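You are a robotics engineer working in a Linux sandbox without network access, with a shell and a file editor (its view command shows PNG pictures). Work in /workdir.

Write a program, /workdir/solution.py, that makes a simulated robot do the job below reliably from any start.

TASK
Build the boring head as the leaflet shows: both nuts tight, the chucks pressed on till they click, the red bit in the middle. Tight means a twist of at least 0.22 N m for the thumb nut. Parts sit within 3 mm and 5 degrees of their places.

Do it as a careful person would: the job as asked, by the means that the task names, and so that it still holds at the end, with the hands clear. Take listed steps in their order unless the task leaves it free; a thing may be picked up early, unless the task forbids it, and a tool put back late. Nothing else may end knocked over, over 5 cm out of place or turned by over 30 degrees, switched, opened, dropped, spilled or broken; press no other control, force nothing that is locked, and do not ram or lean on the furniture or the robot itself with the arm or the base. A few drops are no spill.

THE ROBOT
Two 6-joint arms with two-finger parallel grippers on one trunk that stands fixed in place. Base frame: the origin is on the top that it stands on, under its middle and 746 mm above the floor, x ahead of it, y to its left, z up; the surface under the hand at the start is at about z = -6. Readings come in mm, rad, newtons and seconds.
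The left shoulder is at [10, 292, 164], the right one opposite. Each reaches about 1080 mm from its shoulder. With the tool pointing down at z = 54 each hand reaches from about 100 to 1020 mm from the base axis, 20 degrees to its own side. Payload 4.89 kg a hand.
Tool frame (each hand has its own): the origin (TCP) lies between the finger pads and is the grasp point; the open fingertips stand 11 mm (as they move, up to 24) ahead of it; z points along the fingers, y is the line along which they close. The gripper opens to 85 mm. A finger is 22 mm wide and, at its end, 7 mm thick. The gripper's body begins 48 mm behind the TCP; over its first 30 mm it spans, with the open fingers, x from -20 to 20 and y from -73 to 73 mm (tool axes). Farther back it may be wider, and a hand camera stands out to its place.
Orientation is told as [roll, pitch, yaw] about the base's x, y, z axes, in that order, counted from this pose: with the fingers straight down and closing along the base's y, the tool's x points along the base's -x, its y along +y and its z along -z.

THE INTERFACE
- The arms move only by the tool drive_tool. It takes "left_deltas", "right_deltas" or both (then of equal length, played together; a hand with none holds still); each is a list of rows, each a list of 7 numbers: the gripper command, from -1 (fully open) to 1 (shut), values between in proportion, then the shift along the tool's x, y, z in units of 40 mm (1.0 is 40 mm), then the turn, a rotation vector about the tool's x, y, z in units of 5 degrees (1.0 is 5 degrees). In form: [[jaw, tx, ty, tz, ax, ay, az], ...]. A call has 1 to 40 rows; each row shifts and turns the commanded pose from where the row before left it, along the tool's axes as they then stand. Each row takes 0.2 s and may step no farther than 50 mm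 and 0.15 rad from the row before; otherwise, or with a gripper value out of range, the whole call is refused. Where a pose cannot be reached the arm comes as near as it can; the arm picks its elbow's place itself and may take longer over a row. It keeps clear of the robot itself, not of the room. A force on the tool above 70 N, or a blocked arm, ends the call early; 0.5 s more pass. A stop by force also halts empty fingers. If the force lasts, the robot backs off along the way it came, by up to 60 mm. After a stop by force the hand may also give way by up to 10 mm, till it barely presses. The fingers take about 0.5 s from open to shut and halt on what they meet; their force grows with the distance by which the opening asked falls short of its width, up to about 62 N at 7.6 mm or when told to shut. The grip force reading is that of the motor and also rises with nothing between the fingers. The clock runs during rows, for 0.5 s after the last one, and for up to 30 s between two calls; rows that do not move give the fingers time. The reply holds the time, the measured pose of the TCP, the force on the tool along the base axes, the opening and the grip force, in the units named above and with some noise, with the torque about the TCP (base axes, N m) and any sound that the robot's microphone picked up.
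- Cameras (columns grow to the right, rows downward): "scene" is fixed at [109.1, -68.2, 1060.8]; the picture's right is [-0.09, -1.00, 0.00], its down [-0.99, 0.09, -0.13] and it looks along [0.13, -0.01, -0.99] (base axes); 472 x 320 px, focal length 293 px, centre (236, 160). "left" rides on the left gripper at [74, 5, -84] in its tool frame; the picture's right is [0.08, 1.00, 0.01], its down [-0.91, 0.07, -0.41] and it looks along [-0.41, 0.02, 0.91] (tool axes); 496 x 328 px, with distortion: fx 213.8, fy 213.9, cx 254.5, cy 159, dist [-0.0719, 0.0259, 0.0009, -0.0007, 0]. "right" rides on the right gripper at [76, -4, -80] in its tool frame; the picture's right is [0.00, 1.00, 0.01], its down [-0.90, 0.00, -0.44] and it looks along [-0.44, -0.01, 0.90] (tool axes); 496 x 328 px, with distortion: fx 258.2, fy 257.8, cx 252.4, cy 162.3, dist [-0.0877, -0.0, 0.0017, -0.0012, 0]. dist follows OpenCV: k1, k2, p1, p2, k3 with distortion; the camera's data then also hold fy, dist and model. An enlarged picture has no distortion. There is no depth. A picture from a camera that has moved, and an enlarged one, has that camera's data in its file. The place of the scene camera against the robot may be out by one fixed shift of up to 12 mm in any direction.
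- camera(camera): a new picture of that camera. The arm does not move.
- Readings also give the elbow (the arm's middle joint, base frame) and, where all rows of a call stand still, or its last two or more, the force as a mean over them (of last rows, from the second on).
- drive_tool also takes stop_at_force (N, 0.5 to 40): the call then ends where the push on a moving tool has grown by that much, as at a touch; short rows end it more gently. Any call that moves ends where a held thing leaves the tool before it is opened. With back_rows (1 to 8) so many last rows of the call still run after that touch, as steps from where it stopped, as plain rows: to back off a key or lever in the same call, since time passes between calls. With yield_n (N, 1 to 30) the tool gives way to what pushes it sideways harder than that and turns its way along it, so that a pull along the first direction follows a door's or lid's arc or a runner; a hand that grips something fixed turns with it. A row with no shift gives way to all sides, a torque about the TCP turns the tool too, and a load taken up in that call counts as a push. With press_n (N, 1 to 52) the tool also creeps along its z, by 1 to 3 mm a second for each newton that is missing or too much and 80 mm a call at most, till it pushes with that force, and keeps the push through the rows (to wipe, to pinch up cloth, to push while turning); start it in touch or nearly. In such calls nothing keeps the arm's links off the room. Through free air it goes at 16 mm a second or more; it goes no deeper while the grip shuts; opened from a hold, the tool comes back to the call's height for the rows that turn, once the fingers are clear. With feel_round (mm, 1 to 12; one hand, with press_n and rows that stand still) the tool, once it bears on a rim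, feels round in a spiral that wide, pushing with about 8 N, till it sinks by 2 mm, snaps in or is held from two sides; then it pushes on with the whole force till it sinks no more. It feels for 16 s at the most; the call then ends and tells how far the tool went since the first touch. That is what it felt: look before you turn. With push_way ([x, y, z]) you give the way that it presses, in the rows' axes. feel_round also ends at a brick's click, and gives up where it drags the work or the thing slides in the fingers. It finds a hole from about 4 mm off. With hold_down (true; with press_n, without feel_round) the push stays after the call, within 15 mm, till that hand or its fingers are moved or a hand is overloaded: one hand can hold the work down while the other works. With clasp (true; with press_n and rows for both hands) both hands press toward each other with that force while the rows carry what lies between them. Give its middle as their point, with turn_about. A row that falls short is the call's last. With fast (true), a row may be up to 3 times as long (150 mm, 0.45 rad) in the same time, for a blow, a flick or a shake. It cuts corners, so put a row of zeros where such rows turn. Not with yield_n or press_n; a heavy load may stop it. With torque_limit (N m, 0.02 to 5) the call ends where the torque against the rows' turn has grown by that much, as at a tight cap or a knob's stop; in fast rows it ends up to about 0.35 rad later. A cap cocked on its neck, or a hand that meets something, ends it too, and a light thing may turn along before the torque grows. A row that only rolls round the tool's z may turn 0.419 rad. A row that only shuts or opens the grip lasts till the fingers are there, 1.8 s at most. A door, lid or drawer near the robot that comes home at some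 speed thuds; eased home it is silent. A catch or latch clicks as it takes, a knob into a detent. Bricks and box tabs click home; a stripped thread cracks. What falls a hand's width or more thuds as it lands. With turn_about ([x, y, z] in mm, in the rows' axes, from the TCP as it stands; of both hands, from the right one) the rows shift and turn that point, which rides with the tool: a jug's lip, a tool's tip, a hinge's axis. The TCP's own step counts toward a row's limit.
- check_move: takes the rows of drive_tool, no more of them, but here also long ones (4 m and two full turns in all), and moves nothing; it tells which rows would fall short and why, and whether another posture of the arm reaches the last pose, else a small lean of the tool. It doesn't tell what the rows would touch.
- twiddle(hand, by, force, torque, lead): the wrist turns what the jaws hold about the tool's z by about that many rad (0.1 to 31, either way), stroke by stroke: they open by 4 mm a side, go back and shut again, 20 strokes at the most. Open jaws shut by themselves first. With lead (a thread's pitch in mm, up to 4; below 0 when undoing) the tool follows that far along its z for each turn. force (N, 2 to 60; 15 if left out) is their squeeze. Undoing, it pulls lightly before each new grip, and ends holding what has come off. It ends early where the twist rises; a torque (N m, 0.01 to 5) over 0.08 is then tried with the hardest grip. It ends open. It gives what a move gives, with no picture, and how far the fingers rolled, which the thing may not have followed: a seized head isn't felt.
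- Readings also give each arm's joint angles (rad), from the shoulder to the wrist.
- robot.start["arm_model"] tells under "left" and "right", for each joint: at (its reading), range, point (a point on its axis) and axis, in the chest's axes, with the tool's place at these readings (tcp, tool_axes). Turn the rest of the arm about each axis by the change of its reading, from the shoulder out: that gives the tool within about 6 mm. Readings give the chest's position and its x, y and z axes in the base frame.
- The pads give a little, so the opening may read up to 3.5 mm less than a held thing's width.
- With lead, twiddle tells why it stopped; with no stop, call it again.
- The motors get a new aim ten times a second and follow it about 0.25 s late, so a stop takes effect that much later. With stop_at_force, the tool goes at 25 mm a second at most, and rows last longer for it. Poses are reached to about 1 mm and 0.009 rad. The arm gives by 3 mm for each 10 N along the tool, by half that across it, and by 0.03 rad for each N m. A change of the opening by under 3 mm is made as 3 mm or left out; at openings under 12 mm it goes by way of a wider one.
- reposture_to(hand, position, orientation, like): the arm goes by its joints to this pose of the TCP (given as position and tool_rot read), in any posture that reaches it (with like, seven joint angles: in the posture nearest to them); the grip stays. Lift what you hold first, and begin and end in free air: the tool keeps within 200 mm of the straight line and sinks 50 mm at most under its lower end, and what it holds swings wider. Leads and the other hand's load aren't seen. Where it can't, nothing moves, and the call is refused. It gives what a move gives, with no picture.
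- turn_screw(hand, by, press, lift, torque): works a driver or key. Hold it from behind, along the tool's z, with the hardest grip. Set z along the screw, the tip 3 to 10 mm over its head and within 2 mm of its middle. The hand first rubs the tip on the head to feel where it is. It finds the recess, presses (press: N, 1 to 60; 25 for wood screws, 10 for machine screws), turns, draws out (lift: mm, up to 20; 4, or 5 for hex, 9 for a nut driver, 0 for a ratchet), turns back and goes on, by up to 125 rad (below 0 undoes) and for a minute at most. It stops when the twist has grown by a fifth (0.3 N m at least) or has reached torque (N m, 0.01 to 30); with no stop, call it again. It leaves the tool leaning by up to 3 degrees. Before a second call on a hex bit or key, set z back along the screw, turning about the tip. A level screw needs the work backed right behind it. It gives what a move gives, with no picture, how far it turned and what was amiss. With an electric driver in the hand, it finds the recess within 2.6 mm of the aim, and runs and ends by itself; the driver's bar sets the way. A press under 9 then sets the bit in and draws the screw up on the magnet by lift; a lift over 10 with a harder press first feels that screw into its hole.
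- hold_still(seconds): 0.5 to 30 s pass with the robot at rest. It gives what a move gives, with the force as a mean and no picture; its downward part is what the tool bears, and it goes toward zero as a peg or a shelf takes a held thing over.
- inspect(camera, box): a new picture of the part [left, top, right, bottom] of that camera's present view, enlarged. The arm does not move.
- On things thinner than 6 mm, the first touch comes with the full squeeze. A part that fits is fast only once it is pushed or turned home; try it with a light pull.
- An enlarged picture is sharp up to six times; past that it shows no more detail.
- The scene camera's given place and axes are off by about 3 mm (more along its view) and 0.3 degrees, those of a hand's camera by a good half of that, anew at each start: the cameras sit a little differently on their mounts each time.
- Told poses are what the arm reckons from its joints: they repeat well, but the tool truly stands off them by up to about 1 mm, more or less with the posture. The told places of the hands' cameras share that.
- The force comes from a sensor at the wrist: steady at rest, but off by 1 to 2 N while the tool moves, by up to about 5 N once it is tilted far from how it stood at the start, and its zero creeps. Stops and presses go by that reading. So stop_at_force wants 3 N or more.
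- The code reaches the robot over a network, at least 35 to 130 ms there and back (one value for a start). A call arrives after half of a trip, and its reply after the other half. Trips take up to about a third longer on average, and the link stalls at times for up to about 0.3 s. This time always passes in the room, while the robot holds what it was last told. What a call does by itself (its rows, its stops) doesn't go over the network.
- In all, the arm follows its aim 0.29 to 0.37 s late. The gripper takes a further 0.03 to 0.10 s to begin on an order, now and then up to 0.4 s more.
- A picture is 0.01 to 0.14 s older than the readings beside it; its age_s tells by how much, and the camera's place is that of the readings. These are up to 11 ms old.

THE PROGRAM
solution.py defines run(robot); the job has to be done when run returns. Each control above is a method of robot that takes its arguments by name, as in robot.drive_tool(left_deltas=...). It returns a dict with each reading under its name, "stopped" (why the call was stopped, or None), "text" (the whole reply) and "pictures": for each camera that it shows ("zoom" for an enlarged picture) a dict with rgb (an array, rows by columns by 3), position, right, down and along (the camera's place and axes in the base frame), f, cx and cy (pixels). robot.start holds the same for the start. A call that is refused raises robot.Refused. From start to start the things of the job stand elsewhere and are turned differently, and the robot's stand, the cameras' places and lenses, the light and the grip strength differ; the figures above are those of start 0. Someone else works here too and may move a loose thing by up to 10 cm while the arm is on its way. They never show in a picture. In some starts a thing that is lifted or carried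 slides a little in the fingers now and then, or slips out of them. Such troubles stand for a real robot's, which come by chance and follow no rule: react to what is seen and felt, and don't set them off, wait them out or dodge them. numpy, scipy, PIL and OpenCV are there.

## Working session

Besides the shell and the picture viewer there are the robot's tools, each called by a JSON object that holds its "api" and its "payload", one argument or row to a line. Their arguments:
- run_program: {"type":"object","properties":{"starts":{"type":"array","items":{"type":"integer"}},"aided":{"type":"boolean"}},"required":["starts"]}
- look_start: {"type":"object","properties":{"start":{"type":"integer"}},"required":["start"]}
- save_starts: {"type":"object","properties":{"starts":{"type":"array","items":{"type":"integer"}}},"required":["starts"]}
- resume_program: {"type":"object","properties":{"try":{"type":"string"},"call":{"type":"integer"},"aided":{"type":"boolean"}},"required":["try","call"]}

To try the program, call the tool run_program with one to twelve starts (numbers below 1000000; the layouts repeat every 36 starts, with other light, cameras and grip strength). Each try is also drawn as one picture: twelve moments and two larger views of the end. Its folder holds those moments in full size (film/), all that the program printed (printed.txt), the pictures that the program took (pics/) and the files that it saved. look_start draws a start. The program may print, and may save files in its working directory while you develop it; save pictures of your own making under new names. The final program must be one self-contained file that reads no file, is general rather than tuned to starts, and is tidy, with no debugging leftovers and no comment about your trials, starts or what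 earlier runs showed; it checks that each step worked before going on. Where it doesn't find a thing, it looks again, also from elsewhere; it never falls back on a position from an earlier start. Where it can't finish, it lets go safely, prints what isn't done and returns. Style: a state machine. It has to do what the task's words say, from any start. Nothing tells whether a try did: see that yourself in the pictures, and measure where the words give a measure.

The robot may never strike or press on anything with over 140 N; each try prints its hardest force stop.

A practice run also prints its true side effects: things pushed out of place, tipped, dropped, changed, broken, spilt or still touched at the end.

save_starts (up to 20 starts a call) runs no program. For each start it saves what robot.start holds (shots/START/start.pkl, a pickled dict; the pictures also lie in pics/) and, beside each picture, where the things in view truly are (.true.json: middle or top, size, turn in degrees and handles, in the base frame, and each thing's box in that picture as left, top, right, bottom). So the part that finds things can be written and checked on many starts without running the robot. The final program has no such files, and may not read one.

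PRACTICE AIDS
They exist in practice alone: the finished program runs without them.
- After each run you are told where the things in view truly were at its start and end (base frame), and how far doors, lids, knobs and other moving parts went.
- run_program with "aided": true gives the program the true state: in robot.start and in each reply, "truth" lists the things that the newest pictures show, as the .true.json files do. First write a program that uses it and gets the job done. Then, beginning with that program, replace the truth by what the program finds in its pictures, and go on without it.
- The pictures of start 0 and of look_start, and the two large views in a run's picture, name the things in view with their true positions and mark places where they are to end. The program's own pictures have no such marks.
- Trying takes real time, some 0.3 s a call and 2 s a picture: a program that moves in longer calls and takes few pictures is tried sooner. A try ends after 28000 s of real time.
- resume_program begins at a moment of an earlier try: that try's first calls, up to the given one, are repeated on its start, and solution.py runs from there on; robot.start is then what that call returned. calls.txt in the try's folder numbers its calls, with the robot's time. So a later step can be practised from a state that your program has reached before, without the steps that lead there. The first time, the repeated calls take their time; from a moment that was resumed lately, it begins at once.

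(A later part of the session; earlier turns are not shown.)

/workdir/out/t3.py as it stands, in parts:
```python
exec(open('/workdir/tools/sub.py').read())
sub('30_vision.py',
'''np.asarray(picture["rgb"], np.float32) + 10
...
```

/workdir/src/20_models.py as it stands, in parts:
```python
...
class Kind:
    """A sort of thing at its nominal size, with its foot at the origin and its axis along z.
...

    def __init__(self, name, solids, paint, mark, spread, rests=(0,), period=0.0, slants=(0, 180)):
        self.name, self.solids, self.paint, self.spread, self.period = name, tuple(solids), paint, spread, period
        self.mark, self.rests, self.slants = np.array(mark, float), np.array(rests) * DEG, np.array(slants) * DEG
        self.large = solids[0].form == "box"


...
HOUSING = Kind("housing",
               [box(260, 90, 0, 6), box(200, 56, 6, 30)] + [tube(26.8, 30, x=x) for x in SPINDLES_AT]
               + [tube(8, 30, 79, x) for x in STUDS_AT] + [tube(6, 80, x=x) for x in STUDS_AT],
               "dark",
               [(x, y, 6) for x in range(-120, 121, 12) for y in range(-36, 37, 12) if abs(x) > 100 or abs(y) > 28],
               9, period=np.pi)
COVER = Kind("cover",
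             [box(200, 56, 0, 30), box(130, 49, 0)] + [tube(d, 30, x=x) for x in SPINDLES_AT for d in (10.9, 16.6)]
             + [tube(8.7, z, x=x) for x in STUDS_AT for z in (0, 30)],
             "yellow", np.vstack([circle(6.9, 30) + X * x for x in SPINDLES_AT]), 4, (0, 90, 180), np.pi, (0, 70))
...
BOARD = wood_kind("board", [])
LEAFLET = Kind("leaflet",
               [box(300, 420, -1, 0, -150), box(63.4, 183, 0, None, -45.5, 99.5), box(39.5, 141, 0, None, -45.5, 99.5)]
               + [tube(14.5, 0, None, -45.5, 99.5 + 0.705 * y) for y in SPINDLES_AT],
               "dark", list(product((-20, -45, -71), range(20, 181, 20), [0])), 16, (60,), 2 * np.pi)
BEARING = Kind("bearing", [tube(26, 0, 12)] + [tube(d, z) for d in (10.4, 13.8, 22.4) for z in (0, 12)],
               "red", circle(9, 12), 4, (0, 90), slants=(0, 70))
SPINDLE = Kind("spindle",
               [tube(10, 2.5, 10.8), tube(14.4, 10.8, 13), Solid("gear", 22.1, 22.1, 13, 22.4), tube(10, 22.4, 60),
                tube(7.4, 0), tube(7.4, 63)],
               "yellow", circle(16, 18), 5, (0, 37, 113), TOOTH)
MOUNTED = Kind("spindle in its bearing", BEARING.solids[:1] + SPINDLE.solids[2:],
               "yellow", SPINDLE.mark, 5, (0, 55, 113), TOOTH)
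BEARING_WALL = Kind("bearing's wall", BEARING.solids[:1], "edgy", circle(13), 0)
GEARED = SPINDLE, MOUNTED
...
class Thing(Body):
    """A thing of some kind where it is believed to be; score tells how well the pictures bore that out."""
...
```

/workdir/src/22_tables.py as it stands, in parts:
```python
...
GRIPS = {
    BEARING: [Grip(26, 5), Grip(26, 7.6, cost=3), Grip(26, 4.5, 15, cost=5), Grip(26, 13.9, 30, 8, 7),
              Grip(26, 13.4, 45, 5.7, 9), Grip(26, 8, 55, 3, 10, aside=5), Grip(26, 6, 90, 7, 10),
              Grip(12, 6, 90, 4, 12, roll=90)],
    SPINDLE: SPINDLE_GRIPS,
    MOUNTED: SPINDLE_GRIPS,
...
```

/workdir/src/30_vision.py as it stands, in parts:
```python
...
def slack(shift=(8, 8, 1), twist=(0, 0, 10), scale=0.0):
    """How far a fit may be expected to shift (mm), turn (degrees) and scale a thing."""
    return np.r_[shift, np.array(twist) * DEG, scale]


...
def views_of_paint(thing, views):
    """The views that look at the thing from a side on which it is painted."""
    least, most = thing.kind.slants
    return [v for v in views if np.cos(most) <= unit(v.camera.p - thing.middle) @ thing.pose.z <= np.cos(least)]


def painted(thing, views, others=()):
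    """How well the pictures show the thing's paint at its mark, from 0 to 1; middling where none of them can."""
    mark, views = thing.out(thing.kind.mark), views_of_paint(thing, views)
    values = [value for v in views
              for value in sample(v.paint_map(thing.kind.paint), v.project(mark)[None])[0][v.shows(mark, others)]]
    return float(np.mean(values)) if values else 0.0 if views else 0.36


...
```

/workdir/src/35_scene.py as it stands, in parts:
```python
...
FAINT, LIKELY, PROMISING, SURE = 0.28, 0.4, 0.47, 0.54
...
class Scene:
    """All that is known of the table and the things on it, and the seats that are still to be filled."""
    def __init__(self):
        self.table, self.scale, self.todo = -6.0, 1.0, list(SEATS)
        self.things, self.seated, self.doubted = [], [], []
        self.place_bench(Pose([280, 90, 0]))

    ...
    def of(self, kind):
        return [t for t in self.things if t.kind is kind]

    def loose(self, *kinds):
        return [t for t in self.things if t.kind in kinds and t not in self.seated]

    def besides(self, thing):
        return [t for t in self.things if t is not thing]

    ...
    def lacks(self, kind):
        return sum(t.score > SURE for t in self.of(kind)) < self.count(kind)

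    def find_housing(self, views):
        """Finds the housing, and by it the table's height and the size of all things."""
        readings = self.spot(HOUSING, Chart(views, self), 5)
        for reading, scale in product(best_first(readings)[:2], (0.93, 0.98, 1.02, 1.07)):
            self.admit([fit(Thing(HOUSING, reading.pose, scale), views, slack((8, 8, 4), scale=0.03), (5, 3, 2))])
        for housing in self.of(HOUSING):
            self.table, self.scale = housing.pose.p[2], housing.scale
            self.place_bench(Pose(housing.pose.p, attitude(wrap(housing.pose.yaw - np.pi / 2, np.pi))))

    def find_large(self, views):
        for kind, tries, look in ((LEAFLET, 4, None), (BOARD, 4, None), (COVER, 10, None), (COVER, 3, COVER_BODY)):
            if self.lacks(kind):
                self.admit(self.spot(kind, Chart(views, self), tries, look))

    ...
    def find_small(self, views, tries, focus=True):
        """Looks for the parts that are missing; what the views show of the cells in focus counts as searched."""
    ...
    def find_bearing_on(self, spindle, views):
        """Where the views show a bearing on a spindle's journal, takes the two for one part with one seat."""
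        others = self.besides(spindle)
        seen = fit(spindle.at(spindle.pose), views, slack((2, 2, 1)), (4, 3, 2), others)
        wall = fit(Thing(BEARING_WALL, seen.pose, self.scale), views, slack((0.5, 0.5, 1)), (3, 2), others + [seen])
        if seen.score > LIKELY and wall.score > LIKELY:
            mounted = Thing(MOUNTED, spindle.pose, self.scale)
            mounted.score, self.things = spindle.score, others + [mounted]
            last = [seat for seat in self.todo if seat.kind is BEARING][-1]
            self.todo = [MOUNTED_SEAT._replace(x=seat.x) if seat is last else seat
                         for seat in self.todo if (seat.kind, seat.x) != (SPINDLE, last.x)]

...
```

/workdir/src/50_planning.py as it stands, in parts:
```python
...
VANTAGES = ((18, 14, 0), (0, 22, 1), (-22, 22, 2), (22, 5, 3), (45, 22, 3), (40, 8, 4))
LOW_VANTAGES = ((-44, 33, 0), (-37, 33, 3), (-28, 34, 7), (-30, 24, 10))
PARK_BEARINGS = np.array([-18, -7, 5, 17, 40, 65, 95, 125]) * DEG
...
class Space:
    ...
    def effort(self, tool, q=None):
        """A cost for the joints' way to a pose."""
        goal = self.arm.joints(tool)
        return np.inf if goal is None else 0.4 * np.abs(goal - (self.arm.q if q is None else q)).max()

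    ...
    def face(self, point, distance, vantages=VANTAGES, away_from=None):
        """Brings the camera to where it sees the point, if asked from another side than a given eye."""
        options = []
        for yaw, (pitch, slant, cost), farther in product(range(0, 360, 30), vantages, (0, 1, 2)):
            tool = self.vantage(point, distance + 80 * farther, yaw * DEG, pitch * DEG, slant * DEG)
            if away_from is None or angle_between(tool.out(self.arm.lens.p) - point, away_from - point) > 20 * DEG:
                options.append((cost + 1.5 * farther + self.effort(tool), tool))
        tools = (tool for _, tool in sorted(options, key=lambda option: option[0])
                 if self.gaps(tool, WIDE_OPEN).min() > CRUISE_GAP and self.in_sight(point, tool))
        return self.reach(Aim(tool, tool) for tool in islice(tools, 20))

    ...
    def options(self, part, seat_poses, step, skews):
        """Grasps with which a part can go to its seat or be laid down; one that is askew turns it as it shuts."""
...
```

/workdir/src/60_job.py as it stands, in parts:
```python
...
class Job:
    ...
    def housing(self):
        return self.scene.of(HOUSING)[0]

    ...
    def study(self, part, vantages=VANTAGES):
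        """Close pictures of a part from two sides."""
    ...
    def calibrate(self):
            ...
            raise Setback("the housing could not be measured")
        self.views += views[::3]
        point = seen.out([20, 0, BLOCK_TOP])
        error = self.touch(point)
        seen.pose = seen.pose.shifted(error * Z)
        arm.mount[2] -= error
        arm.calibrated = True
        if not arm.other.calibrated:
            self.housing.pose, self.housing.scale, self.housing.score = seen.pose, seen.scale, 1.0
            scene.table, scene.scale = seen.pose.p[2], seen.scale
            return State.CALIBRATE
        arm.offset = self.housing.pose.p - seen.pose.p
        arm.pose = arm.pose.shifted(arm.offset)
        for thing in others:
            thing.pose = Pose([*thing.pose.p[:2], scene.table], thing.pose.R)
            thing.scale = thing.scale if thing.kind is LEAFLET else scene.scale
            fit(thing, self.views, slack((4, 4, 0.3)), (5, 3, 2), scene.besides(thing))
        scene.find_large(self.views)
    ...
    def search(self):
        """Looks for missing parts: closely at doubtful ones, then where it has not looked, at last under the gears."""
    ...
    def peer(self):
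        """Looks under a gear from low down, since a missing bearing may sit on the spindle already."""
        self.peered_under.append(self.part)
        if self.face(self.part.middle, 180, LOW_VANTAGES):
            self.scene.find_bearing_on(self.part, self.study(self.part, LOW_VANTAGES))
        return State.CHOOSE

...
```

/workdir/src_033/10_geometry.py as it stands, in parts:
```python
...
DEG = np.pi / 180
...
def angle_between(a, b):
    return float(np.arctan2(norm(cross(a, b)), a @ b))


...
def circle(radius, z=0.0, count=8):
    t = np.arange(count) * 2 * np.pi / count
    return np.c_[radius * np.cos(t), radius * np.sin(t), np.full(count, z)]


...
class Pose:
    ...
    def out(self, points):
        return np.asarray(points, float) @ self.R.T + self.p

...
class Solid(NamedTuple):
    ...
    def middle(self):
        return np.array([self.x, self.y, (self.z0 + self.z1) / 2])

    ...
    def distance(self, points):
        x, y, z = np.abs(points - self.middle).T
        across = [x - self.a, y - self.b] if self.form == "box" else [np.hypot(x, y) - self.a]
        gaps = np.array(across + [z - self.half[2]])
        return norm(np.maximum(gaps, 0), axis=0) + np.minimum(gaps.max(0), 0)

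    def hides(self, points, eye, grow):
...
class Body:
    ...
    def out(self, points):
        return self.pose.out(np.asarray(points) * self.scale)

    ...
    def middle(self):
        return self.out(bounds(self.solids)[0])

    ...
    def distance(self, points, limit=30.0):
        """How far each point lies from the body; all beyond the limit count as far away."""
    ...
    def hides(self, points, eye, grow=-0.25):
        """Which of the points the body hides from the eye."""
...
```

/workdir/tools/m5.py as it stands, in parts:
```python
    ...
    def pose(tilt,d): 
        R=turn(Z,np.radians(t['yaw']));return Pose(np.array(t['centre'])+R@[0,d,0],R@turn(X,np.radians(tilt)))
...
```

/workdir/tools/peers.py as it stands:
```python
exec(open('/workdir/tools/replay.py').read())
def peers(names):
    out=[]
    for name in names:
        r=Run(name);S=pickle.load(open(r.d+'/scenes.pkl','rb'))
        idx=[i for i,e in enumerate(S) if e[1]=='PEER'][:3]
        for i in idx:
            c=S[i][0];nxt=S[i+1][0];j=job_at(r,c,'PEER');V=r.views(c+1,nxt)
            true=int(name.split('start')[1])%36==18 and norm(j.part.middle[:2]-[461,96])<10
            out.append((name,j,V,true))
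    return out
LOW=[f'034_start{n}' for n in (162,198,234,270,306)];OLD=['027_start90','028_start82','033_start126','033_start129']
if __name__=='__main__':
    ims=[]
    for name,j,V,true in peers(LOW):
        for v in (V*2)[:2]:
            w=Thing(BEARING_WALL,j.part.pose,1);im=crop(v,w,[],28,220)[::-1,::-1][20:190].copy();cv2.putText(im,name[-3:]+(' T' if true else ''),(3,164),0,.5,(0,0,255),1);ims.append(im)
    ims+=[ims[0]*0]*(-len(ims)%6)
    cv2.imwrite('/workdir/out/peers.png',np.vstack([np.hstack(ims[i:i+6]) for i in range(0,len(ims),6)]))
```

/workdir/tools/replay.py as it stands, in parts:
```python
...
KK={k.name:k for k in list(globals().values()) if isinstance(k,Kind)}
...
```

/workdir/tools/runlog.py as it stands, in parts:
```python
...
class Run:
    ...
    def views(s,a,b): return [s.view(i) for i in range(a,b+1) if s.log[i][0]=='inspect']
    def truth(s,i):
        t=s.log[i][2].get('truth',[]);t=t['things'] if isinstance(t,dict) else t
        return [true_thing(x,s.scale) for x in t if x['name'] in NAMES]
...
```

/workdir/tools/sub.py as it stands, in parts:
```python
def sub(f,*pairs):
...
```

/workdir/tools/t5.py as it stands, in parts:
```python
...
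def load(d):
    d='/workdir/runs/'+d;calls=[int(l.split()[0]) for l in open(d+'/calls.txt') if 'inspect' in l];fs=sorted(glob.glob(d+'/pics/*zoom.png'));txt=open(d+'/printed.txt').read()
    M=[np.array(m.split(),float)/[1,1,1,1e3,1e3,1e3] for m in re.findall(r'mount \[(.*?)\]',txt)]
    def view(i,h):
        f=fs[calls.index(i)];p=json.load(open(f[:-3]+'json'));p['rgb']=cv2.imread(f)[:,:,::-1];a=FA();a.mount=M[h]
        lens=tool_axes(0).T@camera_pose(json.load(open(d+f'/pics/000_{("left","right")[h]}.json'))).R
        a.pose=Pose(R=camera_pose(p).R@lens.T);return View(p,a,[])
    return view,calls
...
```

```bash
cd /workdir; export OMP_NUM_THREADS=1 OPENBLAS_NUM_THREADS=1; cat > /tmp/e.py <<'EOF'
exec(open('/workdir/tools/sub.py').read())
sub('50_planning.py','''LOW_VANTAGES = ((-44, 33, 0), (-37, 33, 3), (-28, 34, 7), (-30, 24, 10))''','''LOW_VANTAGES = ((-38, 33, 0), (-31, 33, 3), (-30, 25, 8))''',
'''            if away_from is None or angle_between(tool.out(self.arm.lens.p) - point, away_from - point) > 20 * DEG:
                options.append((cost + 1.5 * farther + self.effort(tool), tool))
''','''            eye = tool.out(self.arm.lens.p)
            if away_from is None or angle_between(eye - point, away_from - point) > 20 * DEG:
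                hidden = sum(thing.hides(point + circle(9), eye).sum() for thing in around)
                options.append((cost + 1.5 * (farther + hidden) + self.effort(tool), tool))
''','''        options = []
        for yaw, (pitch''','''        options, around = [], [t for t in self.scene.things if 3 < t.distance(point[None], 200)[0] < 200]
        for yaw, (pitch''')
sub('20_models.py','''    def __init__(self, name, solids, paint, mark, spread, rests=(0,), period=0.0, slants=(0, 180)):''',
'''    def __init__(self, name, solids, paint=None, mark=(Z,), spread=0, rests=(0,), period=0.0, slants=(0, 180)):''',
'''BEARING_WALL = Kind("bearing's wall", BEARING.solids[:1], "edgy", circle(13), 0)''',
'''BEARING_WALL, JOURNAL = Kind("bearing's wall", BEARING.solids[:1]), Kind("bare journal", SPINDLE.solids[::4])''')
sub('30_vision.py','''    mark, views = thing.out(thing.kind.mark), views_of_paint(thing, views)''','''    mark, views = thing.out(thing.kind.mark), views_of_paint(thing, views) if thing.kind.paint else []''')
sub('35_scene.py','''        wall = fit(Thing(BEARING_WALL, seen.pose, self.scale), views, slack((0.5, 0.5, 1)), (3, 2), others + [seen])
        if seen.score > LIKELY and wall.score > LIKELY:''','''        wall, journal = (fit(Thing(kind, seen.pose, self.scale), views, slack((0.5, 0.5, 1)), (3, 2), others + [seen])
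                         for kind in (BEARING_WALL, JOURNAL))
        if min(seen.score, wall.score) > FAINT and wall.score > journal.score + 0.19:''',
'''            self.table, self.scale = housing.pose.p[2], housing.scale
''','''            self.table, self.scale, housing.score = housing.pose.p[2], housing.scale, 1.0
''')
sub('60_job.py','''        if self.face(self.part.middle, 180, LOW_VANTAGES):
            self.scene.find_bearing_on(self.part, self.study(self.part, LOW_VANTAGES))''','''        wall = Thing(BEARING_WALL, self.part.pose, self.part.scale)
        if self.face(wall.middle, 170, LOW_VANTAGES):
            self.scene.find_bearing_on(self.part, self.study(wall, LOW_VANTAGES))''',
'''            self.housing.pose, self.housing.scale, self.housing.score = seen.pose, seen.scale, 1.0
''','''            self.housing.pose, self.housing.scale = seen.pose, seen.scale
''')
EOF
python3 /tmp/e.py; sh tools/build.sh; cat > /tmp/a.py <<'EOF'
__name__='x';exec(open('/workdir/tools/peers.py').read())
_f=fit
def fit(t,*a,**k):
    r=_f(t,*a,**k);print(f'{t.kind.name[:7]} {t.score:.2f}',end=' ');return r
for name,j,V,true in peers(LOW+OLD):
    j.scene.find_bearing_on(j.part,V);print(name[-3:],true,len(j.scene.of(MOUNTED)))
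EOF
python3 /tmp/a.py; cat tools/bench.py; cat tools/smoke.py
```

```text
2004 solution.py
spindle 0.56 bearing 0.28 bare jo 0.35 162 False 0
spindle 0.59 bearing 0.24 bare jo 0.00 162 False 0
spindle 0.57 bearing 0.61 bare jo 0.13 162 True 1
spindle 0.61 bearing 0.31 bare jo 0.35 198 False 0
spindle 0.60 bearing 0.21 bare jo 0.00 198 False 0
spindle 0.61 bearing 0.53 bare jo 0.13 198 True 1
spindle 0.59 bearing 0.31 bare jo 0.24 234 False 0
spindle 0.61 bearing 0.30 bare jo 0.36 234 False 0
spindle 0.54 bearing 0.52 bare jo 0.14 234 True 1
spindle 0.63 bearing 0.27 bare jo 0.31 270 False 0
spindle 0.63 bearing 0.22 bare jo 0.37 270 False 0
spindle 0.58 bearing 0.45 bare jo 0.14 270 True 1
spindle 0.60 bearing 0.22 bare jo 0.17 306 False 0
spindle 0.59 bearing 0.26 bare jo 0.31 306 False 0
spindle 0.53 bearing 0.37 bare jo 0.09 306 True 1
spindle 0.69 bearing 0.26 bare jo 0.12 t90 False 0
spindle 0.64 bearing 0.45 bare jo 0.13 t90 True 1
spindle 0.73 bearing 0.31 bare jo 0.24 t82 False 0
spindle 0.61 bearing 0.29 bare jo 0.16 t82 False 0
spindle 0.65 bearing 0.24 bare jo 0.17 t82 False 0
spindle 0.68 bearing 0.44 bare jo 0.26 126 False 0
spindle 0.71 bearing 0.31 bare jo 0.17 129 False 0
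spindle 0.71 bearing 0.21 bare jo 0.29 129 False 0
spindle 0.73 bearing 0.27 bare jo 0.34 129 False 0
# replays the survey pictures of runs and compares what is found with the truth
exec(open('/workdir/tools/replay.py').read())
def survey_of(name):
    r=Run(name);c=int(re.search(r'#(\d+) >CALIBRATE',r.txt)[1]);e=int(re.search(r'#(\d+) >(EXAMINE|SEARCH)',r.txt)[1])
    V=r.views(3,c);sc=Scene();sc.table,sc.scale=r.table,r.scale
    m=re.search(r'fit calibrate housing \S+ \[.*?\] t0 y(\S+)',r.txt)
    h=Thing(HOUSING,Pose(r.hp,attitude(float(m[1])*DEG)),r.scale);h.score=1;sc.things=[h]
    sc.place_bench(Pose(h.pose.p,attitude(wrap(h.pose.yaw-np.pi/2,np.pi))));sc.find_large(V)
    T=[]
    for i in range(0,e):
        T+=[t for t in r.truth(i) if not any(norm(u.middle-t.middle)<9 and u.kind is t.kind for u in T)]
    return r,V,sc,T
if __name__=='__main__':
  for name in sys.argv[1:]:
    r,V,sc,T=survey_of(name);R=[];ad=sc.admit;sc.admit=lambda x:(R.extend(x),ad(x));t0=time.time();sc.find_small(V,10)
    ok=lambda t:any(u.kind is t.kind and norm(u.middle-t.middle)<6 for u in T)
    f=lambda t:f'{t.kind.name} {t.score:.2f} {t.middle.round()} t{t.pose.tilt/DEG:.0f}'
    print(name,len(T),f'{time.time()-t0:.0f}s','FALSE?',[f(t) for t in sc.loose(*GRIPS) if not ok(t)],'MISSED',[f(u) for u in T if not any(u.kind is t.kind and norm(u.middle-t.middle)<6 for t in sc.things)],flush=True)
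    pickle.dump([(t.kind.name,ok(t),t.score,painted(t,views_of(t,V),sc.large),t.pose.tilt/DEG,t.middle) for t in R],open(f'out/bench_{name}.pkl','wb'))
# replays FASTEN's approach in logged scenes on the mock robot
exec(open('/workdir/tools/replay.py').read())
for name in sys.argv[1:]:
    r=Run(name);S=pickle.load(open(r.d+'/scenes.pkl','rb'));out=[]
    for e in S:
        if e[1]!='FASTEN': continue
        j=job_at(r,e[0],'FASTEN');j.arm=min(j.arms,key=lambda a:norm(a.pose.p-j.part.middle));p,s=j.part,j.seat;sp=j.space()
        if p.kind is NUT: pt,o=j.on_seat(j.housing.into(p.pose.p)[2]+7),41.3
        elif s.face: pt,o=j.on_seat(s.home+s.face),24*(p.kind in GEARED)
        else: continue
        out.append(len(sp.handiest([Pose(pt+fingertip(o)*Z,tool_axes(j.arm.pose.yaw+y*DEG)) for y in range(0,360,15)],o,12)));j.come_over(pt,24+40*(p.kind in GEARED),o)
    print(name,out)
```

```bash
cd /workdir; export OMP_NUM_THREADS=1 OPENBLAS_NUM_THREADS=1; cat > tools/bench2.py <<'EOF'
# replays survey and the tail of calibrate; compares with the parts as the run later confirmed them
exec(open('/workdir/tools/replay.py').read())
f=lambda t:f'{t.kind.name} {t.score:.2f} {t.middle.round()} t{t.pose.tilt/DEG:.0f}'
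for name in sys.argv[1:]:
    r=Run(name);c=re.search(r'#(\d+) >CALIBRATE',r.txt)
    if not c or not hasattr(r,'table'): continue
    c=int(c[1]);S=pickle.load(open(r.d+'/scenes.pkl','rb'));e=next(s for s in S if s[1]=='CHOOSE')
    cal=[(a.mount,a.offset) for a in r.arms.values()]
    for a in r.arms.values(): a.mount,a.offset=np.zeros(6),np.zeros(3)
    V=r.views(3,c);sc=Scene();t0=time.time();sc.find_housing(V);sc.find_large(V);first=[f(t) for t in sc.of(COVER)];n=len(sc.things)
    for a,(m,o) in zip(r.arms.values(),cal): a.mount,a.offset=m,o
    C=r.views(c+1,e[0])
    for a in r.arms.values(): V+=[v for v in C if v.arm is a][::3]
    h=sc.of(HOUSING)[0];hh=next(t for t in e[3] if t[0]=='housing');herr=norm(h.pose.p-hh[1]);h.pose,h.scale=Pose(hh[1],hh[2]),hh[3];sc.table,sc.scale=r.table,r.scale
    for t in sc.besides(h):
        t.pose=Pose([*t.pose.p[:2],sc.table],t.pose.R);t.scale=t.scale if t.kind is LEAFLET else sc.scale;fit(t,V,slack((4,4,.3)),(5,3,2),sc.besides(t))
    sc.find_large(V);sc.find_small(V,10)
    T=[]
    for s in S:
        if s[1]=='APPROACH': T+=[Thing(KK[t[0]],Pose(t[1],t[2]),t[3]) for t in s[3] if t[6]]
    for i in range(e[0]): T+=r.truth(i)
    bad=[f(t) for t in sc.loose(*GRIPS) if not any((u.kind is t.kind or u.kind in GEARED and t.kind in GEARED) and norm(u.middle-t.middle)<7 for u in T)]
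    print(name,f'{time.time()-t0:.0f}s h{herr:.0f} n{n}',first,'LACKS',[k.name for k in [*GRIPS,BOARD,LEAFLET] if sc.lacks(k)],'FALSE?',bad,flush=True)
EOF
ls runs | grep "^0\(27\|28\|29\|33\|34\)" > out/names.txt; wc -l out/names.txt; (nohup sh -c "cat out/names.txt | xargs -P1 -n 10 python3 tools/bench2.py" > out/bench2.txt 2>&1 &) ; sleep 120; cat out/bench2.txt; rm -rf src_035; cp -r src src_035; python3 tools/smoke.py 033_start121 | tail -1
```

```text
54 out/names.txt
027_start32 73s h4 n5 ['cover 0.57 [ 460. -111.    5.] t0'] LACKS [] FALSE? ['chuck 0.64 [ 371. -286.    2.] t93']
033_start121 [23, 23, 23, 23, 22, 23, 22, 23, 22, 22, 23]
```

{"api": "run_program", "payload": {
  "starts": [342,132,133,134,135,136,137,138,139,140,141,142],
  "aided": true
}}

```text
start 342: the program ran to its end; ended at 1764 s after 804 calls; force stops 0; side effects: none; picture: runs/035_start342/film.png
truly, at the start (base frame, mm): ball bearing middle [462.0, 96.0, 0.0], turned -21.0 degrees; geared spindle middle [462.0, 96.0, 27.0], turned 114.0 degrees; ball bearing middle [220.0, 78.0, 0.0], turned 101.0 degrees; geared spindle middle [462.0, 7.0, 26.0], turned 40.0 degrees; ball bearing middle [471.0, 203.0, 0.0], turned 66.0 degrees; geared spindle middle [239.0, 182.0, 26.0], turned 154.0 degrees; black dowel bit middle [251.0, -278.0, 34.0], turned -104.0 degrees; red dowel bit middle [231.0, -358.0, 34.0], turned -104.0 degrees; black dowel bit middle [241.0, -318.0, 34.0], turned -104.0 degrees; gear cover middle [369.0, -53.0, 9.0], turned -108.0 degrees; thick washer middle [275.0, -184.0, 23.0], turned -104.0 degrees; thick washer middle [264.0, -228.0, 23.0], turned -104.0 degrees; quick chuck middle [444.0, -131.0, 4.0], turned -176.0 degrees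; quick chuck middle [459.0, -72.0, 4.0], turned 93.0 degrees; quick chuck middle [76.0, -146.0, 4.0], turned -120.0 degrees; thumb nut middle [185.0, 335.0, 2.0], turned -151.0 degrees
truly, at the end (base frame, mm): geared spindle middle [282.0, 46.0, 52.0], turned 108.0 degrees; geared spindle middle [262.0, -34.0, 51.0], turned 40.0 degrees; ball bearing middle [262.0, -34.0, 24.0], turned 37.0 degrees; black dowel bit middle [261.0, -34.0, 124.0], turned -89.0 degrees; red dowel bit middle [272.0, 6.0, 124.0], turned -104.0 degrees; black dowel bit middle [282.0, 46.0, 124.0], turned -96.0 degrees; gear cover middle [272.0, 5.0, 40.0], turned -104.0 degrees; thick washer middle [250.0, -82.0, 57.0], turned -112.0 degrees; quick chuck middle [272.0, 5.0, 85.0], turned -83.0 degrees; quick chuck middle [262.0, -34.0, 85.0], turned -95.0 degrees; quick chuck middle [282.0, 46.0, 85.0], turned -82.0 degrees; thumb nut middle [249.0, -82.0, 67.0], turned 44.0 degrees; thumb nut middle [294.0, 93.0, 67.0], turned 122.0 degrees

start 132: the program ran to its end; ended at 311 s after 33 calls; force stops 0; side effects: none; picture: runs/035_start132/film.png
truly, at the start (base frame, mm): ball bearing middle [127.0, -125.0, 1.0], turned 43.0 degrees; geared spindle middle [200.0, 70.0, 27.0], turned 119.0 degrees; ball bearing middle [450.0, -56.0, 1.0], turned -171.0 degrees; geared spindle middle [309.0, 105.0, 27.0], turned 174.0 degrees; ball bearing middle [202.0, -278.0, 1.0], turned 85.0 degrees; geared spindle middle [453.0, 67.0, 27.0], turned -15.0 degrees; black dowel bit middle [241.0, -418.0, 34.0], turned -103.0 degrees; red dowel bit middle [223.0, -496.0, 34.0], turned -103.0 degrees; black dowel bit middle [232.0, -457.0, 34.0], turned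 -103.0 degrees; gear cover middle [399.0, -177.0, 10.0], turned -112.0 degrees; thick washer middle [250.0, -370.0, 24.0], turned -107.0 degrees; quick chuck middle [128.0, -23.0, 5.0], turned 81.0 degrees; quick chuck middle [329.0, -403.0, 5.0], turned 80.0 degrees; quick chuck middle [286.0, -527.0, 5.0], turned -149.0 degrees; thumb nut middle [251.0, 136.0, 3.0], turned -108.0 degrees; thumb nut middle [104.0, 68.0, 3.0], turned -114.0 degrees
truly, at the end (base frame, mm): ball bearing middle [450.0, -56.0, 1.0], turned -171.0 degrees; geared spindle middle [309.0, 105.0, 27.0], turned 174.0 degrees; ball bearing middle [202.0, -278.0, 1.0], turned 85.0 degrees; geared spindle middle [453.0, 67.0, 27.0], turned -15.0 degrees; black dowel bit middle [241.0, -418.0, 34.0], turned -103.0 degrees; red dowel bit middle [223.0, -496.0, 34.0], turned -103.0 degrees; black dowel bit middle [232.0, -457.0, 34.0], turned -103.0 degrees; gear cover middle [399.0, -177.0, 10.0], turned -112.0 degrees; thick washer middle [257.0, -327.0, 24.0], turned -99.0 degrees; thick washer middle [250.0, -370.0, 24.0], turned -107.0 degrees; quick chuck middle [329.0, -403.0, 5.0], turned 80.0 degrees; quick chuck middle [286.0, -527.0, 5.0], turned -149.0 degrees; thumb nut middle [251.0, 136.0, 3.0], turned -108.0 degrees

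start 133: the program ran to its end; ended at 2014 s after 949 calls; force stops 0; side effects: none; picture: runs/035_start133/film.png
truly, at the start (base frame, mm): ball bearing middle [423.0, 290.0, 4.0], turned 57.0 degrees; geared spindle middle [413.0, -41.0, 28.0], turned -81.0 degrees; ball bearing middle [226.0, -222.0, 4.0], turned -155.0 degrees; geared spindle middle [239.0, 208.0, 28.0], turned 12.0 degrees; ball bearing middle [96.0, 311.0, 4.0], turned 6.0 degrees; geared spindle middle [464.0, 97.0, 28.0], turned 2.0 degrees; gear cover middle [417.0, -201.0, 12.0], turned -74.0 degrees; quick chuck middle [131.0, -95.0, 8.0], turned 160.0 degrees; quick chuck middle [475.0, -26.0, 8.0], turned 69.0 degrees; thumb nut middle [204.0, 126.0, 6.0], turned -118.0 degrees; head leaflet middle [623.0, -14.0, 136.0], turned -90.0 degrees
truly, at the end (base frame, mm): ball bearing middle [284.0, -46.0, 27.0], turned -3.0 degrees; geared spindle middle [284.0, -9.0, 51.0], turned -78.0 degrees; geared spindle middle [284.0, -46.0, 51.0], turned 46.0 degrees; red dowel bit middle [284.0, -46.0, 118.0], turned -71.0 degrees; black dowel bit middle [284.0, -9.0, 118.0], turned 30.0 degrees; gear cover middle [283.0, -46.0, 41.0], turned -89.0 degrees; thick washer middle [284.0, -129.0, 57.0], turned -62.0 degrees; quick chuck middle [284.0, -46.0, 82.0], turned -31.0 degrees; quick chuck middle [284.0, -9.0, 82.0], turned -172.0 degrees; quick chuck middle [284.0, -84.0, 82.0], turned -127.0 degrees; thumb nut middle [283.0, 37.0, 66.0], turned -131.0 degrees; thumb nut middle [284.0, -129.0, 66.0], turned -124.0 degrees

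start 134: the program ran to its end; ended at 1853 s after 905 calls; force stops 0; side effects: none; picture: runs/035_start134/film.png
truly, at the start (base frame, mm): ball bearing middle [78.0, -45.0, 3.0], turned -77.0 degrees; geared spindle middle [145.0, 226.0, 28.0], turned 90.0 degrees; ball bearing middle [216.0, 290.0, 3.0], turned -150.0 degrees; geared spindle middle [386.0, -33.0, 28.0], turned 121.0 degrees; geared spindle middle [56.0, 95.0, 28.0], turned -44.0 degrees; gear cover middle [365.0, -179.0, 12.0], turned 91.0 degrees; quick chuck middle [144.0, -61.0, 7.0], turned -118.0 degrees; quick chuck middle [391.0, 66.0, 7.0], turned 118.0 degrees; thumb nut middle [230.0, 228.0, 5.0], turned -21.0 degrees; thumb nut middle [433.0, -477.0, 5.0], turned 78.0 degrees; head leaflet middle [580.0, -95.0, 128.0], turned -98.0 degrees
truly, at the end (base frame, mm): geared spindle middle [228.0, -53.0, 51.0], turned 141.0 degrees; black dowel bit middle [219.0, -128.0, 118.0], turned -89.0 degrees; red dowel bit middle [223.0, -91.0, 118.0], turned -59.0 degrees; black dowel bit middle [228.0, -52.0, 118.0], turned -59.0 degrees; gear cover middle [224.0, -90.0, 40.0], turned 83.0 degrees; thick washer middle [213.0, -173.0, 56.0], turned -117.0 degrees; quick chuck middle [219.0, -128.0, 82.0], turned 47.0 degrees; quick chuck middle [223.0, -91.0, 82.0], turned 112.0 degrees; quick chuck middle [228.0, -53.0, 82.0], turned -84.0 degrees; thumb nut middle [213.0, -173.0, 66.0], turned 161.0 degrees; thumb nut middle [233.0, -8.0, 66.0], turned 134.0 degrees

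start 135: the program ran to its end; ended at 1561 s after 747 calls; force stops 0; side effects: none; picture: runs/035_start135/film.png
truly, at the start (base frame, mm): ball bearing middle [323.0, 51.0, -3.0], turned 147.0 degrees; geared spindle middle [283.0, 172.0, 24.0], turned 1.0 degrees; ball bearing middle [421.0, 476.0, -3.0], turned -92.0 degrees; geared spindle middle [158.0, 233.0, 33.0], turned -58.0 degrees; ball bearing middle [53.0, 221.0, -3.0], turned -131.0 degrees; geared spindle middle [45.0, 100.0, 24.0], turned 52.0 degrees; black dowel bit middle [305.0, -243.0, 32.0], turned -84.0 degrees; red dowel bit middle [295.0, -159.0, 32.0], turned -84.0 degrees; black dowel bit middle [300.0, -201.0, 32.0], turned -84.0 degrees; gear cover middle [380.0, 235.0, 6.0], turned 92.0 degrees; thick washer middle [284.0, -58.0, 21.0], turned -84.0 degrees; thick washer middle [289.0, -106.0, 21.0], turned -84.0 degrees; quick chuck middle [361.0, 21.0, 1.0], turned -164.0 degrees; quick chuck middle [308.0, 410.0, 1.0], turned -8.0 degrees; quick chuck middle [381.0, -220.0, 1.0], turned 37.0 degrees; thumb nut middle [197.0, -89.0, -1.0], turned 164.0 degrees
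truly, at the end (base frame, mm): ball bearing middle [219.0, 72.0, 22.0], turned 125.0 degrees; ball bearing middle [210.0, 157.0, 22.0], turned -101.0 degrees; black dowel bit middle [210.0, 156.0, 126.0], turned -61.0 degrees; red dowel bit middle [214.0, 115.0, 126.0], turned -78.0 degrees; black dowel bit middle [220.0, 72.0, 126.0], turned -78.0 degrees; gear cover middle [214.0, 115.0, 38.0], turned 97.0 degrees; thick washer middle [225.0, 22.0, 56.0], turned -93.0 degrees; quick chuck middle [214.0, 115.0, 85.0], turned 119.0 degrees; quick chuck middle [219.0, 72.0, 85.0], turned 44.0 degrees; quick chuck middle [210.0, 157.0, 85.0], turned -39.0 degrees; thumb nut middle [204.0, 207.0, 67.0], turned 162.0 degrees; thumb nut middle [225.0, 22.0, 67.0], turned 20.0 degrees

start 136: the program ran to its end; ended at 1811 s after 839 calls; force stops 0; side effects: none; picture: runs/035_start136/film.png
truly, at the start (base frame, mm): ball bearing middle [292.0, 178.0, 5.0], turned -22.0 degrees; geared spindle middle [456.0, 311.0, 25.0], turned -138.0 degrees; ball bearing middle [519.0, -120.0, 5.0], turned -65.0 degrees; geared spindle middle [488.0, 153.0, 29.0], turned -141.0 degrees; ball bearing middle [451.0, 341.0, 5.0], turned 172.0 degrees; geared spindle middle [94.0, 238.0, 29.0], turned -36.0 degrees; black dowel bit middle [312.0, -384.0, 36.0], turned -97.0 degrees; red dowel bit middle [321.0, -309.0, 36.0], turned -97.0 degrees; black dowel bit middle [317.0, -346.0, 36.0], turned -97.0 degrees; gear cover middle [399.0, -25.0, 13.0], turned -96.0 degrees; thick washer middle [328.0, -221.0, 27.0], turned -99.0 degrees; thick washer middle [327.0, -263.0, 27.0], turned -97.0 degrees; quick chuck middle [207.0, 159.0, 9.0], turned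 -66.0 degrees; quick chuck middle [204.0, -7.0, 9.0], turned -168.0 degrees; quick chuck middle [206.0, -148.0, 9.0], turned 19.0 degrees; thumb nut middle [94.0, 52.0, 7.0], turned -158.0 degrees
truly, at the end (base frame, mm): ball bearing middle [302.0, -63.0, 28.0], turned -27.0 degrees; black dowel bit middle [311.0, 12.0, 119.0], turned 30.0 degrees; red dowel bit middle [307.0, -26.0, 119.0], turned -90.0 degrees; black dowel bit middle [302.0, -63.0, 119.0], turned -89.0 degrees; gear cover middle [306.0, -26.0, 42.0], turned -97.0 degrees; quick chuck middle [311.0, 12.0, 83.0], turned -165.0 degrees; quick chuck middle [302.0, -63.0, 83.0], turned 46.0 degrees; quick chuck middle [307.0, -26.0, 83.0], turned -120.0 degrees; thumb nut middle [317.0, 56.0, 67.0], turned -129.0 degrees; thumb nut middle [296.0, -108.0, 67.0], turned -22.0 degrees

start 137: the program ran to its end; ended at 1600 s after 707 calls; force stops 0; side effects: none; picture: runs/035_start137/film.png
truly, at the start (base frame, mm): ball bearing middle [165.0, 40.0, 5.0], turned -22.0 degrees; geared spindle middle [274.0, 313.0, 30.0], turned 78.0 degrees; ball bearing middle [344.0, 484.0, 5.0], turned 161.0 degrees; geared spindle middle [437.0, 289.0, 30.0], turned 65.0 degrees; ball bearing middle [139.0, 234.0, 5.0], turned -137.0 degrees; geared spindle middle [225.0, 466.0, 30.0], turned -41.0 degrees; gear cover middle [382.0, 66.0, 14.0], turned -96.0 degrees; thick washer middle [318.0, -156.0, 28.0], turned -94.0 degrees; quick chuck middle [423.0, -125.0, 9.0], turned 143.0 degrees; quick chuck middle [194.0, -152.0, 9.0], turned -119.0 degrees; quick chuck middle [132.0, -248.0, 9.0], turned 98.0 degrees; thumb nut middle [434.0, 236.0, 7.0], turned -96.0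 degrees; thumb nut middle [246.0, 373.0, 7.0], turned -104.0 degrees; head leaflet middle [613.0, 66.0, 131.0], turned -90.0 degrees
truly, at the end (base frame, mm): ball bearing middle [286.0, 116.0, 29.0], turned 23.0 degrees; geared spindle middle [283.0, 78.0, 55.0], turned 64.0 degrees; black dowel bit middle [281.0, 38.0, 124.0], turned -68.0 degrees; red dowel bit middle [283.0, 77.0, 124.0], turned -83.0 degrees; black dowel bit middle [285.0, 117.0, 124.0], turned 6.0 degrees; gear cover middle [283.0, 77.0, 43.0], turned -93.0 degrees; quick chuck middle [281.0, 38.0, 87.0], turned -51.0 degrees; quick chuck middle [283.0, 78.0, 87.0], turned 92.0 degrees; quick chuck middle [286.0, 117.0, 87.0], turned 160.0 degrees; thumb nut middle [278.0, -9.0, 70.0], turned -162.0 degrees; thumb nut middle [289.0, 163.0, 70.0], turned -161.0 degrees

start 138: the program ran to its end; ended at 1949 s after 827 calls; force stops 0; side effects: none; picture: runs/035_start138/film.png
truly, at the start (base frame, mm): geared spindle middle [449.0, 172.0, 16.0], turned -100.0 degrees; ball bearing middle [462.0, 140.0, 5.0], turned -173.0 degrees; geared spindle middle [156.0, 197.0, 32.0], turned 22.0 degrees; ball bearing middle [235.0, 307.0, 5.0], turned -53.0 degrees; geared spindle middle [438.0, 261.0, 16.0], turned -31.0 degrees; black dowel bit middle [301.0, -286.0, 40.0], turned -94.0 degrees; red dowel bit middle [298.0, -329.0, 40.0], turned -94.0 degrees; black dowel bit middle [295.0, -372.0, 40.0], turned -94.0 degrees; gear cover middle [403.0, -54.0, 15.0], turned -74.0 degrees; thick washer middle [311.0, -183.0, 30.0], turned -97.0 degrees; thick washer middle [305.0, -233.0, 30.0], turned -94.0 degrees; quick chuck middle [450.0, -212.0, 9.0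], turned 67.0 degrees; quick chuck middle [202.0, 352.0, 9.0], turned 167.0 degrees; quick chuck middle [442.0, -282.0, 9.0], turned 6.0 degrees; thumb nut middle [190.0, 39.0, 7.0], turned -161.0 degrees; head leaflet middle [617.0, -56.0, 132.0], turned -88.0 degrees
truly, at the end (base frame, mm): geared spindle middle [272.0, -3.0, 59.0], turned -31.0 degrees; ball bearing middle [270.0, -45.0, 31.0], turned 134.0 degrees; geared spindle middle [270.0, -45.0, 59.0], turned 126.0 degrees; black dowel bit middle [270.0, -45.0, 135.0], turned -83.0 degrees; red dowel bit middle [273.0, -3.0, 135.0], turned -83.0 degrees; black dowel bit middle [276.0, 40.0, 135.0], turned 5.0 degrees; gear cover middle [273.0, -3.0, 47.0], turned -95.0 degrees; thick washer middle [266.0, -97.0, 65.0], turned -102.0 degrees; quick chuck middle [272.0, -3.0, 94.0], turned -65.0 degrees; quick chuck middle [270.0, -45.0, 94.0], turned -123.0 degrees; quick chuck middle [276.0, 40.0, 94.0], turned -42.0 degrees; thumb nut middle [266.0, -97.0, 76.0], turned -172.0 degrees; thumb nut middle [280.0, 92.0, 76.0], turned 93.0 degrees

start 139: the program ran to its end; ended at 1493 s after 676 calls; force stops 0; side effects: none; picture: runs/035_start139/film.png
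truly, at the start (base frame, mm): ball bearing middle [448.0, 382.0, 3.0], turned 37.0 degrees; geared spindle middle [122.0, 162.0, 30.0], turned -7.0 degrees; ball bearing middle [160.0, -114.0, 3.0], turned 72.0 degrees; geared spindle middle [389.0, 415.0, 26.0], turned 36.0 degrees; ball bearing middle [202.0, 177.0, 3.0], turned -98.0 degrees; geared spindle middle [130.0, 26.0, 30.0], turned 84.0 degrees; black dowel bit middle [315.0, -338.0, 38.0], turned -90.0 degrees; red dowel bit middle [315.0, -296.0, 38.0], turned -90.0 degrees; black dowel bit middle [315.0, -254.0, 38.0], turned -90.0 degrees; gear cover middle [386.0, 20.0, 13.0], turned 92.0 degrees; thick washer middle [314.0, -159.0, 27.0], turned -92.0 degrees; thick washer middle [315.0, -202.0, 27.0], turned -90.0 degrees; quick chuck middle [372.0, 299.0, 8.0], turned -49.0 degrees; quick chuck middle [441.0, -105.0, 8.0], turned -124.0 degrees; quick chuck middle [435.0, 252.0, 8.0], turned -150.0 degrees; thumb nut middle [63.0, -131.0, 6.0], turned -36.0 degrees
truly, at the end (base frame, mm): ball bearing middle [266.0, 68.0, 29.0], turned 37.0 degrees; geared spindle middle [266.0, -16.0, 56.0], turned -34.0 degrees; black dowel bit middle [266.0, 69.0, 130.0], turned -75.0 degrees; red dowel bit middle [265.0, 27.0, 130.0], turned -15.0 degrees; black dowel bit middle [266.0, -16.0, 130.0], turned -15.0 degrees; gear cover middle [266.0, 26.0, 44.0], turned 90.0 degrees; thick washer middle [265.0, -66.0, 62.0], turned 88.0 degrees; quick chuck middle [266.0, -16.0, 90.0], turned 60.0 degrees; quick chuck middle [266.0, 26.0, 90.0], turned 68.0 degrees; quick chuck middle [266.0, 68.0, 90.0], turned 63.0 degrees; thumb nut middle [265.0, -66.0, 72.0], turned -99.0 degrees; thumb nut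 middle [265.0, 119.0, 72.0], turned -122.0 degrees

start 140: the program ran to its end; ended at 1354 s after 859 calls; force stops 0; side effects: none; picture: runs/035_start140/film.png
truly, at the start (base frame, mm): ball bearing middle [232.0, 58.0, -3.0], turned 171.0 degrees; geared spindle middle [238.0, 332.0, 25.0], turned 173.0 degrees; ball bearing middle [449.0, 95.0, -3.0], turned 172.0 degrees; geared spindle middle [269.0, 181.0, 25.0], turned -159.0 degrees; ball bearing middle [29.0, 72.0, -3.0], turned -175.0 degrees; geared spindle middle [175.0, -28.0, 25.0], turned -19.0 degrees; gear cover middle [460.0, -108.0, 7.0], turned 79.0 degrees; thick washer middle [301.0, -237.0, 22.0], turned -102.0 degrees; quick chuck middle [116.0, -161.0, 2.0], turned 26.0 degrees; quick chuck middle [372.0, -287.0, 2.0], turned 116.0 degrees; quick chuck middle [353.0, -120.0, 2.0], turned -67.0 degrees; thumb nut middle [381.0, -59.0, -1.0], turned 74.0 degrees; thumb nut middle [113.0, -10.0, -1.0], turned -65.0 degrees; head leaflet middle [652.0, -126.0, 124.0], turned -101.0 degrees
truly, at the end (base frame, mm): geared spindle middle [279.0, -96.0, 51.0], turned 91.0 degrees; ball bearing middle [286.0, -54.0, 23.0], turned 143.0 degrees; geared spindle middle [286.0, -54.0, 51.0], turned 126.0 degrees; geared spindle middle [294.0, -11.0, 51.0], turned -21.0 degrees; black dowel bit middle [286.0, -339.0, 33.0], turned -100.0 degrees; red dowel bit middle [272.0, -423.0, 33.0], turned -100.0 degrees; black dowel bit middle [279.0, -381.0, 33.0], turned -100.0 degrees; gear cover middle [491.0, -203.0, 7.0], turned 84.0 degrees; thick washer middle [301.0, -237.0, 22.0], turned -102.0 degrees; thick washer middle [296.0, -303.0, 14.0], turned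 -101.0 degrees; quick chuck middle [116.0, -161.0, 2.0], turned 26.0 degrees; quick chuck middle [372.0, -287.0, 2.0], turned 116.0 degrees; quick chuck middle [353.0, -120.0, 2.0], turned -67.0 degrees; thumb nut middle [381.0, -59.0, -1.0], turned 74.0 degrees; thumb nut middle [113.0, -10.0, -1.0], turned -65.0 degrees

start 141: the program ran to its end; ended at 1642 s after 752 calls; force stops 0; side effects: none; picture: runs/035_start141/film.png
truly, at the start (base frame, mm): ball bearing middle [425.0, -67.0, 3.0], turned 80.0 degrees; geared spindle middle [313.0, 542.0, 28.0], turned -27.0 degrees; ball bearing middle [173.0, 330.0, 3.0], turned 92.0 degrees; geared spindle middle [170.0, 161.0, 28.0], turned 75.0 degrees; ball bearing middle [171.0, -14.0, 3.0], turned 5.0 degrees; geared spindle middle [153.0, 243.0, 28.0], turned 50.0 degrees; gear cover middle [467.0, 116.0, 12.0], turned -101.0 degrees; thick washer middle [328.0, -100.0, 25.0], turned -89.0 degrees; thick washer middle [336.0, -139.0, 26.0], turned -85.0 degrees; quick chuck middle [176.0, 76.0, 7.0], turned 55.0 degrees; quick chuck middle [246.0, -59.0, 7.0], turned -174.0 degrees; quick chuck middle [466.0, 305.0, 7.0], turned 106.0 degrees; thumb nut middle [132.0, -58.0, 5.0], turned 2.0 degrees; head leaflet middle [648.0, 28.0, 121.0], turned -87.0 degrees
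truly, at the end (base frame, mm): ball bearing middle [275.0, 90.0, 27.0], turned 111.0 degrees; geared spindle middle [276.0, 50.0, 53.0], turned -32.0 degrees; black dowel bit middle [274.0, 129.0, 122.0], turned 1.0 degrees; red dowel bit middle [275.0, 90.0, 122.0], turned -88.0 degrees; black dowel bit middle [275.0, 50.0, 122.0], turned -88.0 degrees; gear cover middle [275.0, 90.0, 41.0], turned -89.0 degrees; thick washer middle [277.0, 3.0, 58.0], turned 85.0 degrees; thick washer middle [273.0, 176.0, 58.0], turned -99.0 degrees; quick chuck middle [276.0, 50.0, 85.0], turned -142.0 degrees; quick chuck middle [275.0, 90.0, 85.0], turned -125.0 degrees; quick chuck middle [274.0, 129.0, 85.0], turned -106.0 degrees; thumb nut middle [276.0, 3.0, 68.0], turned -120.0 degrees; thumb nut middle [273.0, 176.0, 68.0], turned 163.0 degrees

start 142: the program ran to its end; ended at 1655 s after 748 calls; force stops 0; side effects: none; picture: runs/035_start142/film.png
truly, at the start (base frame, mm): ball bearing middle [96.0, 36.0, 2.0], turned -81.0 degrees; geared spindle middle [184.0, 83.0, 28.0], turned 103.0 degrees; ball bearing middle [452.0, 241.0, 2.0], turned -4.0 degrees; geared spindle middle [184.0, 302.0, 28.0], turned -32.0 degrees; ball bearing middle [366.0, -137.0, 2.0], turned -17.0 degrees; geared spindle middle [145.0, -161.0, 28.0], turned -104.0 degrees; red dowel bit middle [347.0, -464.0, 36.0], turned -91.0 degrees; gear cover middle [454.0, -7.0, 11.0], turned -76.0 degrees; thick washer middle [348.0, -285.0, 26.0], turned -89.0 degrees; thick washer middle [350.0, -329.0, 26.0], turned -91.0 degrees; quick chuck middle [243.0, -186.0, 6.0], turned -96.0 degrees; quick chuck middle [515.0, -238.0, 6.0], turned 168.0 degrees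; quick chuck middle [300.0, 74.0, 6.0], turned -178.0 degrees; thumb nut middle [429.0, -193.0, 4.0], turned -144.0 degrees; thumb nut middle [111.0, 183.0, 4.0], turned -89.0 degrees; head leaflet middle [642.0, 22.0, 130.0], turned -94.0 degrees
truly, at the end (base frame, mm): ball bearing middle [306.0, -58.0, 27.0], turned -80.0 degrees; red dowel bit middle [305.0, -99.0, 127.0], turned -17.0 degrees; black dowel bit middle [306.0, -59.0, 127.0], turned -78.0 degrees; gear cover middle [304.0, -100.0, 42.0], turned -91.0 degrees; quick chuck middle [305.0, -99.0, 88.0], turned 156.0 degrees; quick chuck middle [306.0, -59.0, 88.0], turned 111.0 degrees; quick chuck middle [304.0, -141.0, 88.0], turned 87.0 degrees; thumb nut middle [303.0, -191.0, 70.0], turned 141.0 degrees; thumb nut middle [307.0, -9.0, 70.0], turned -175.0 degrees
```

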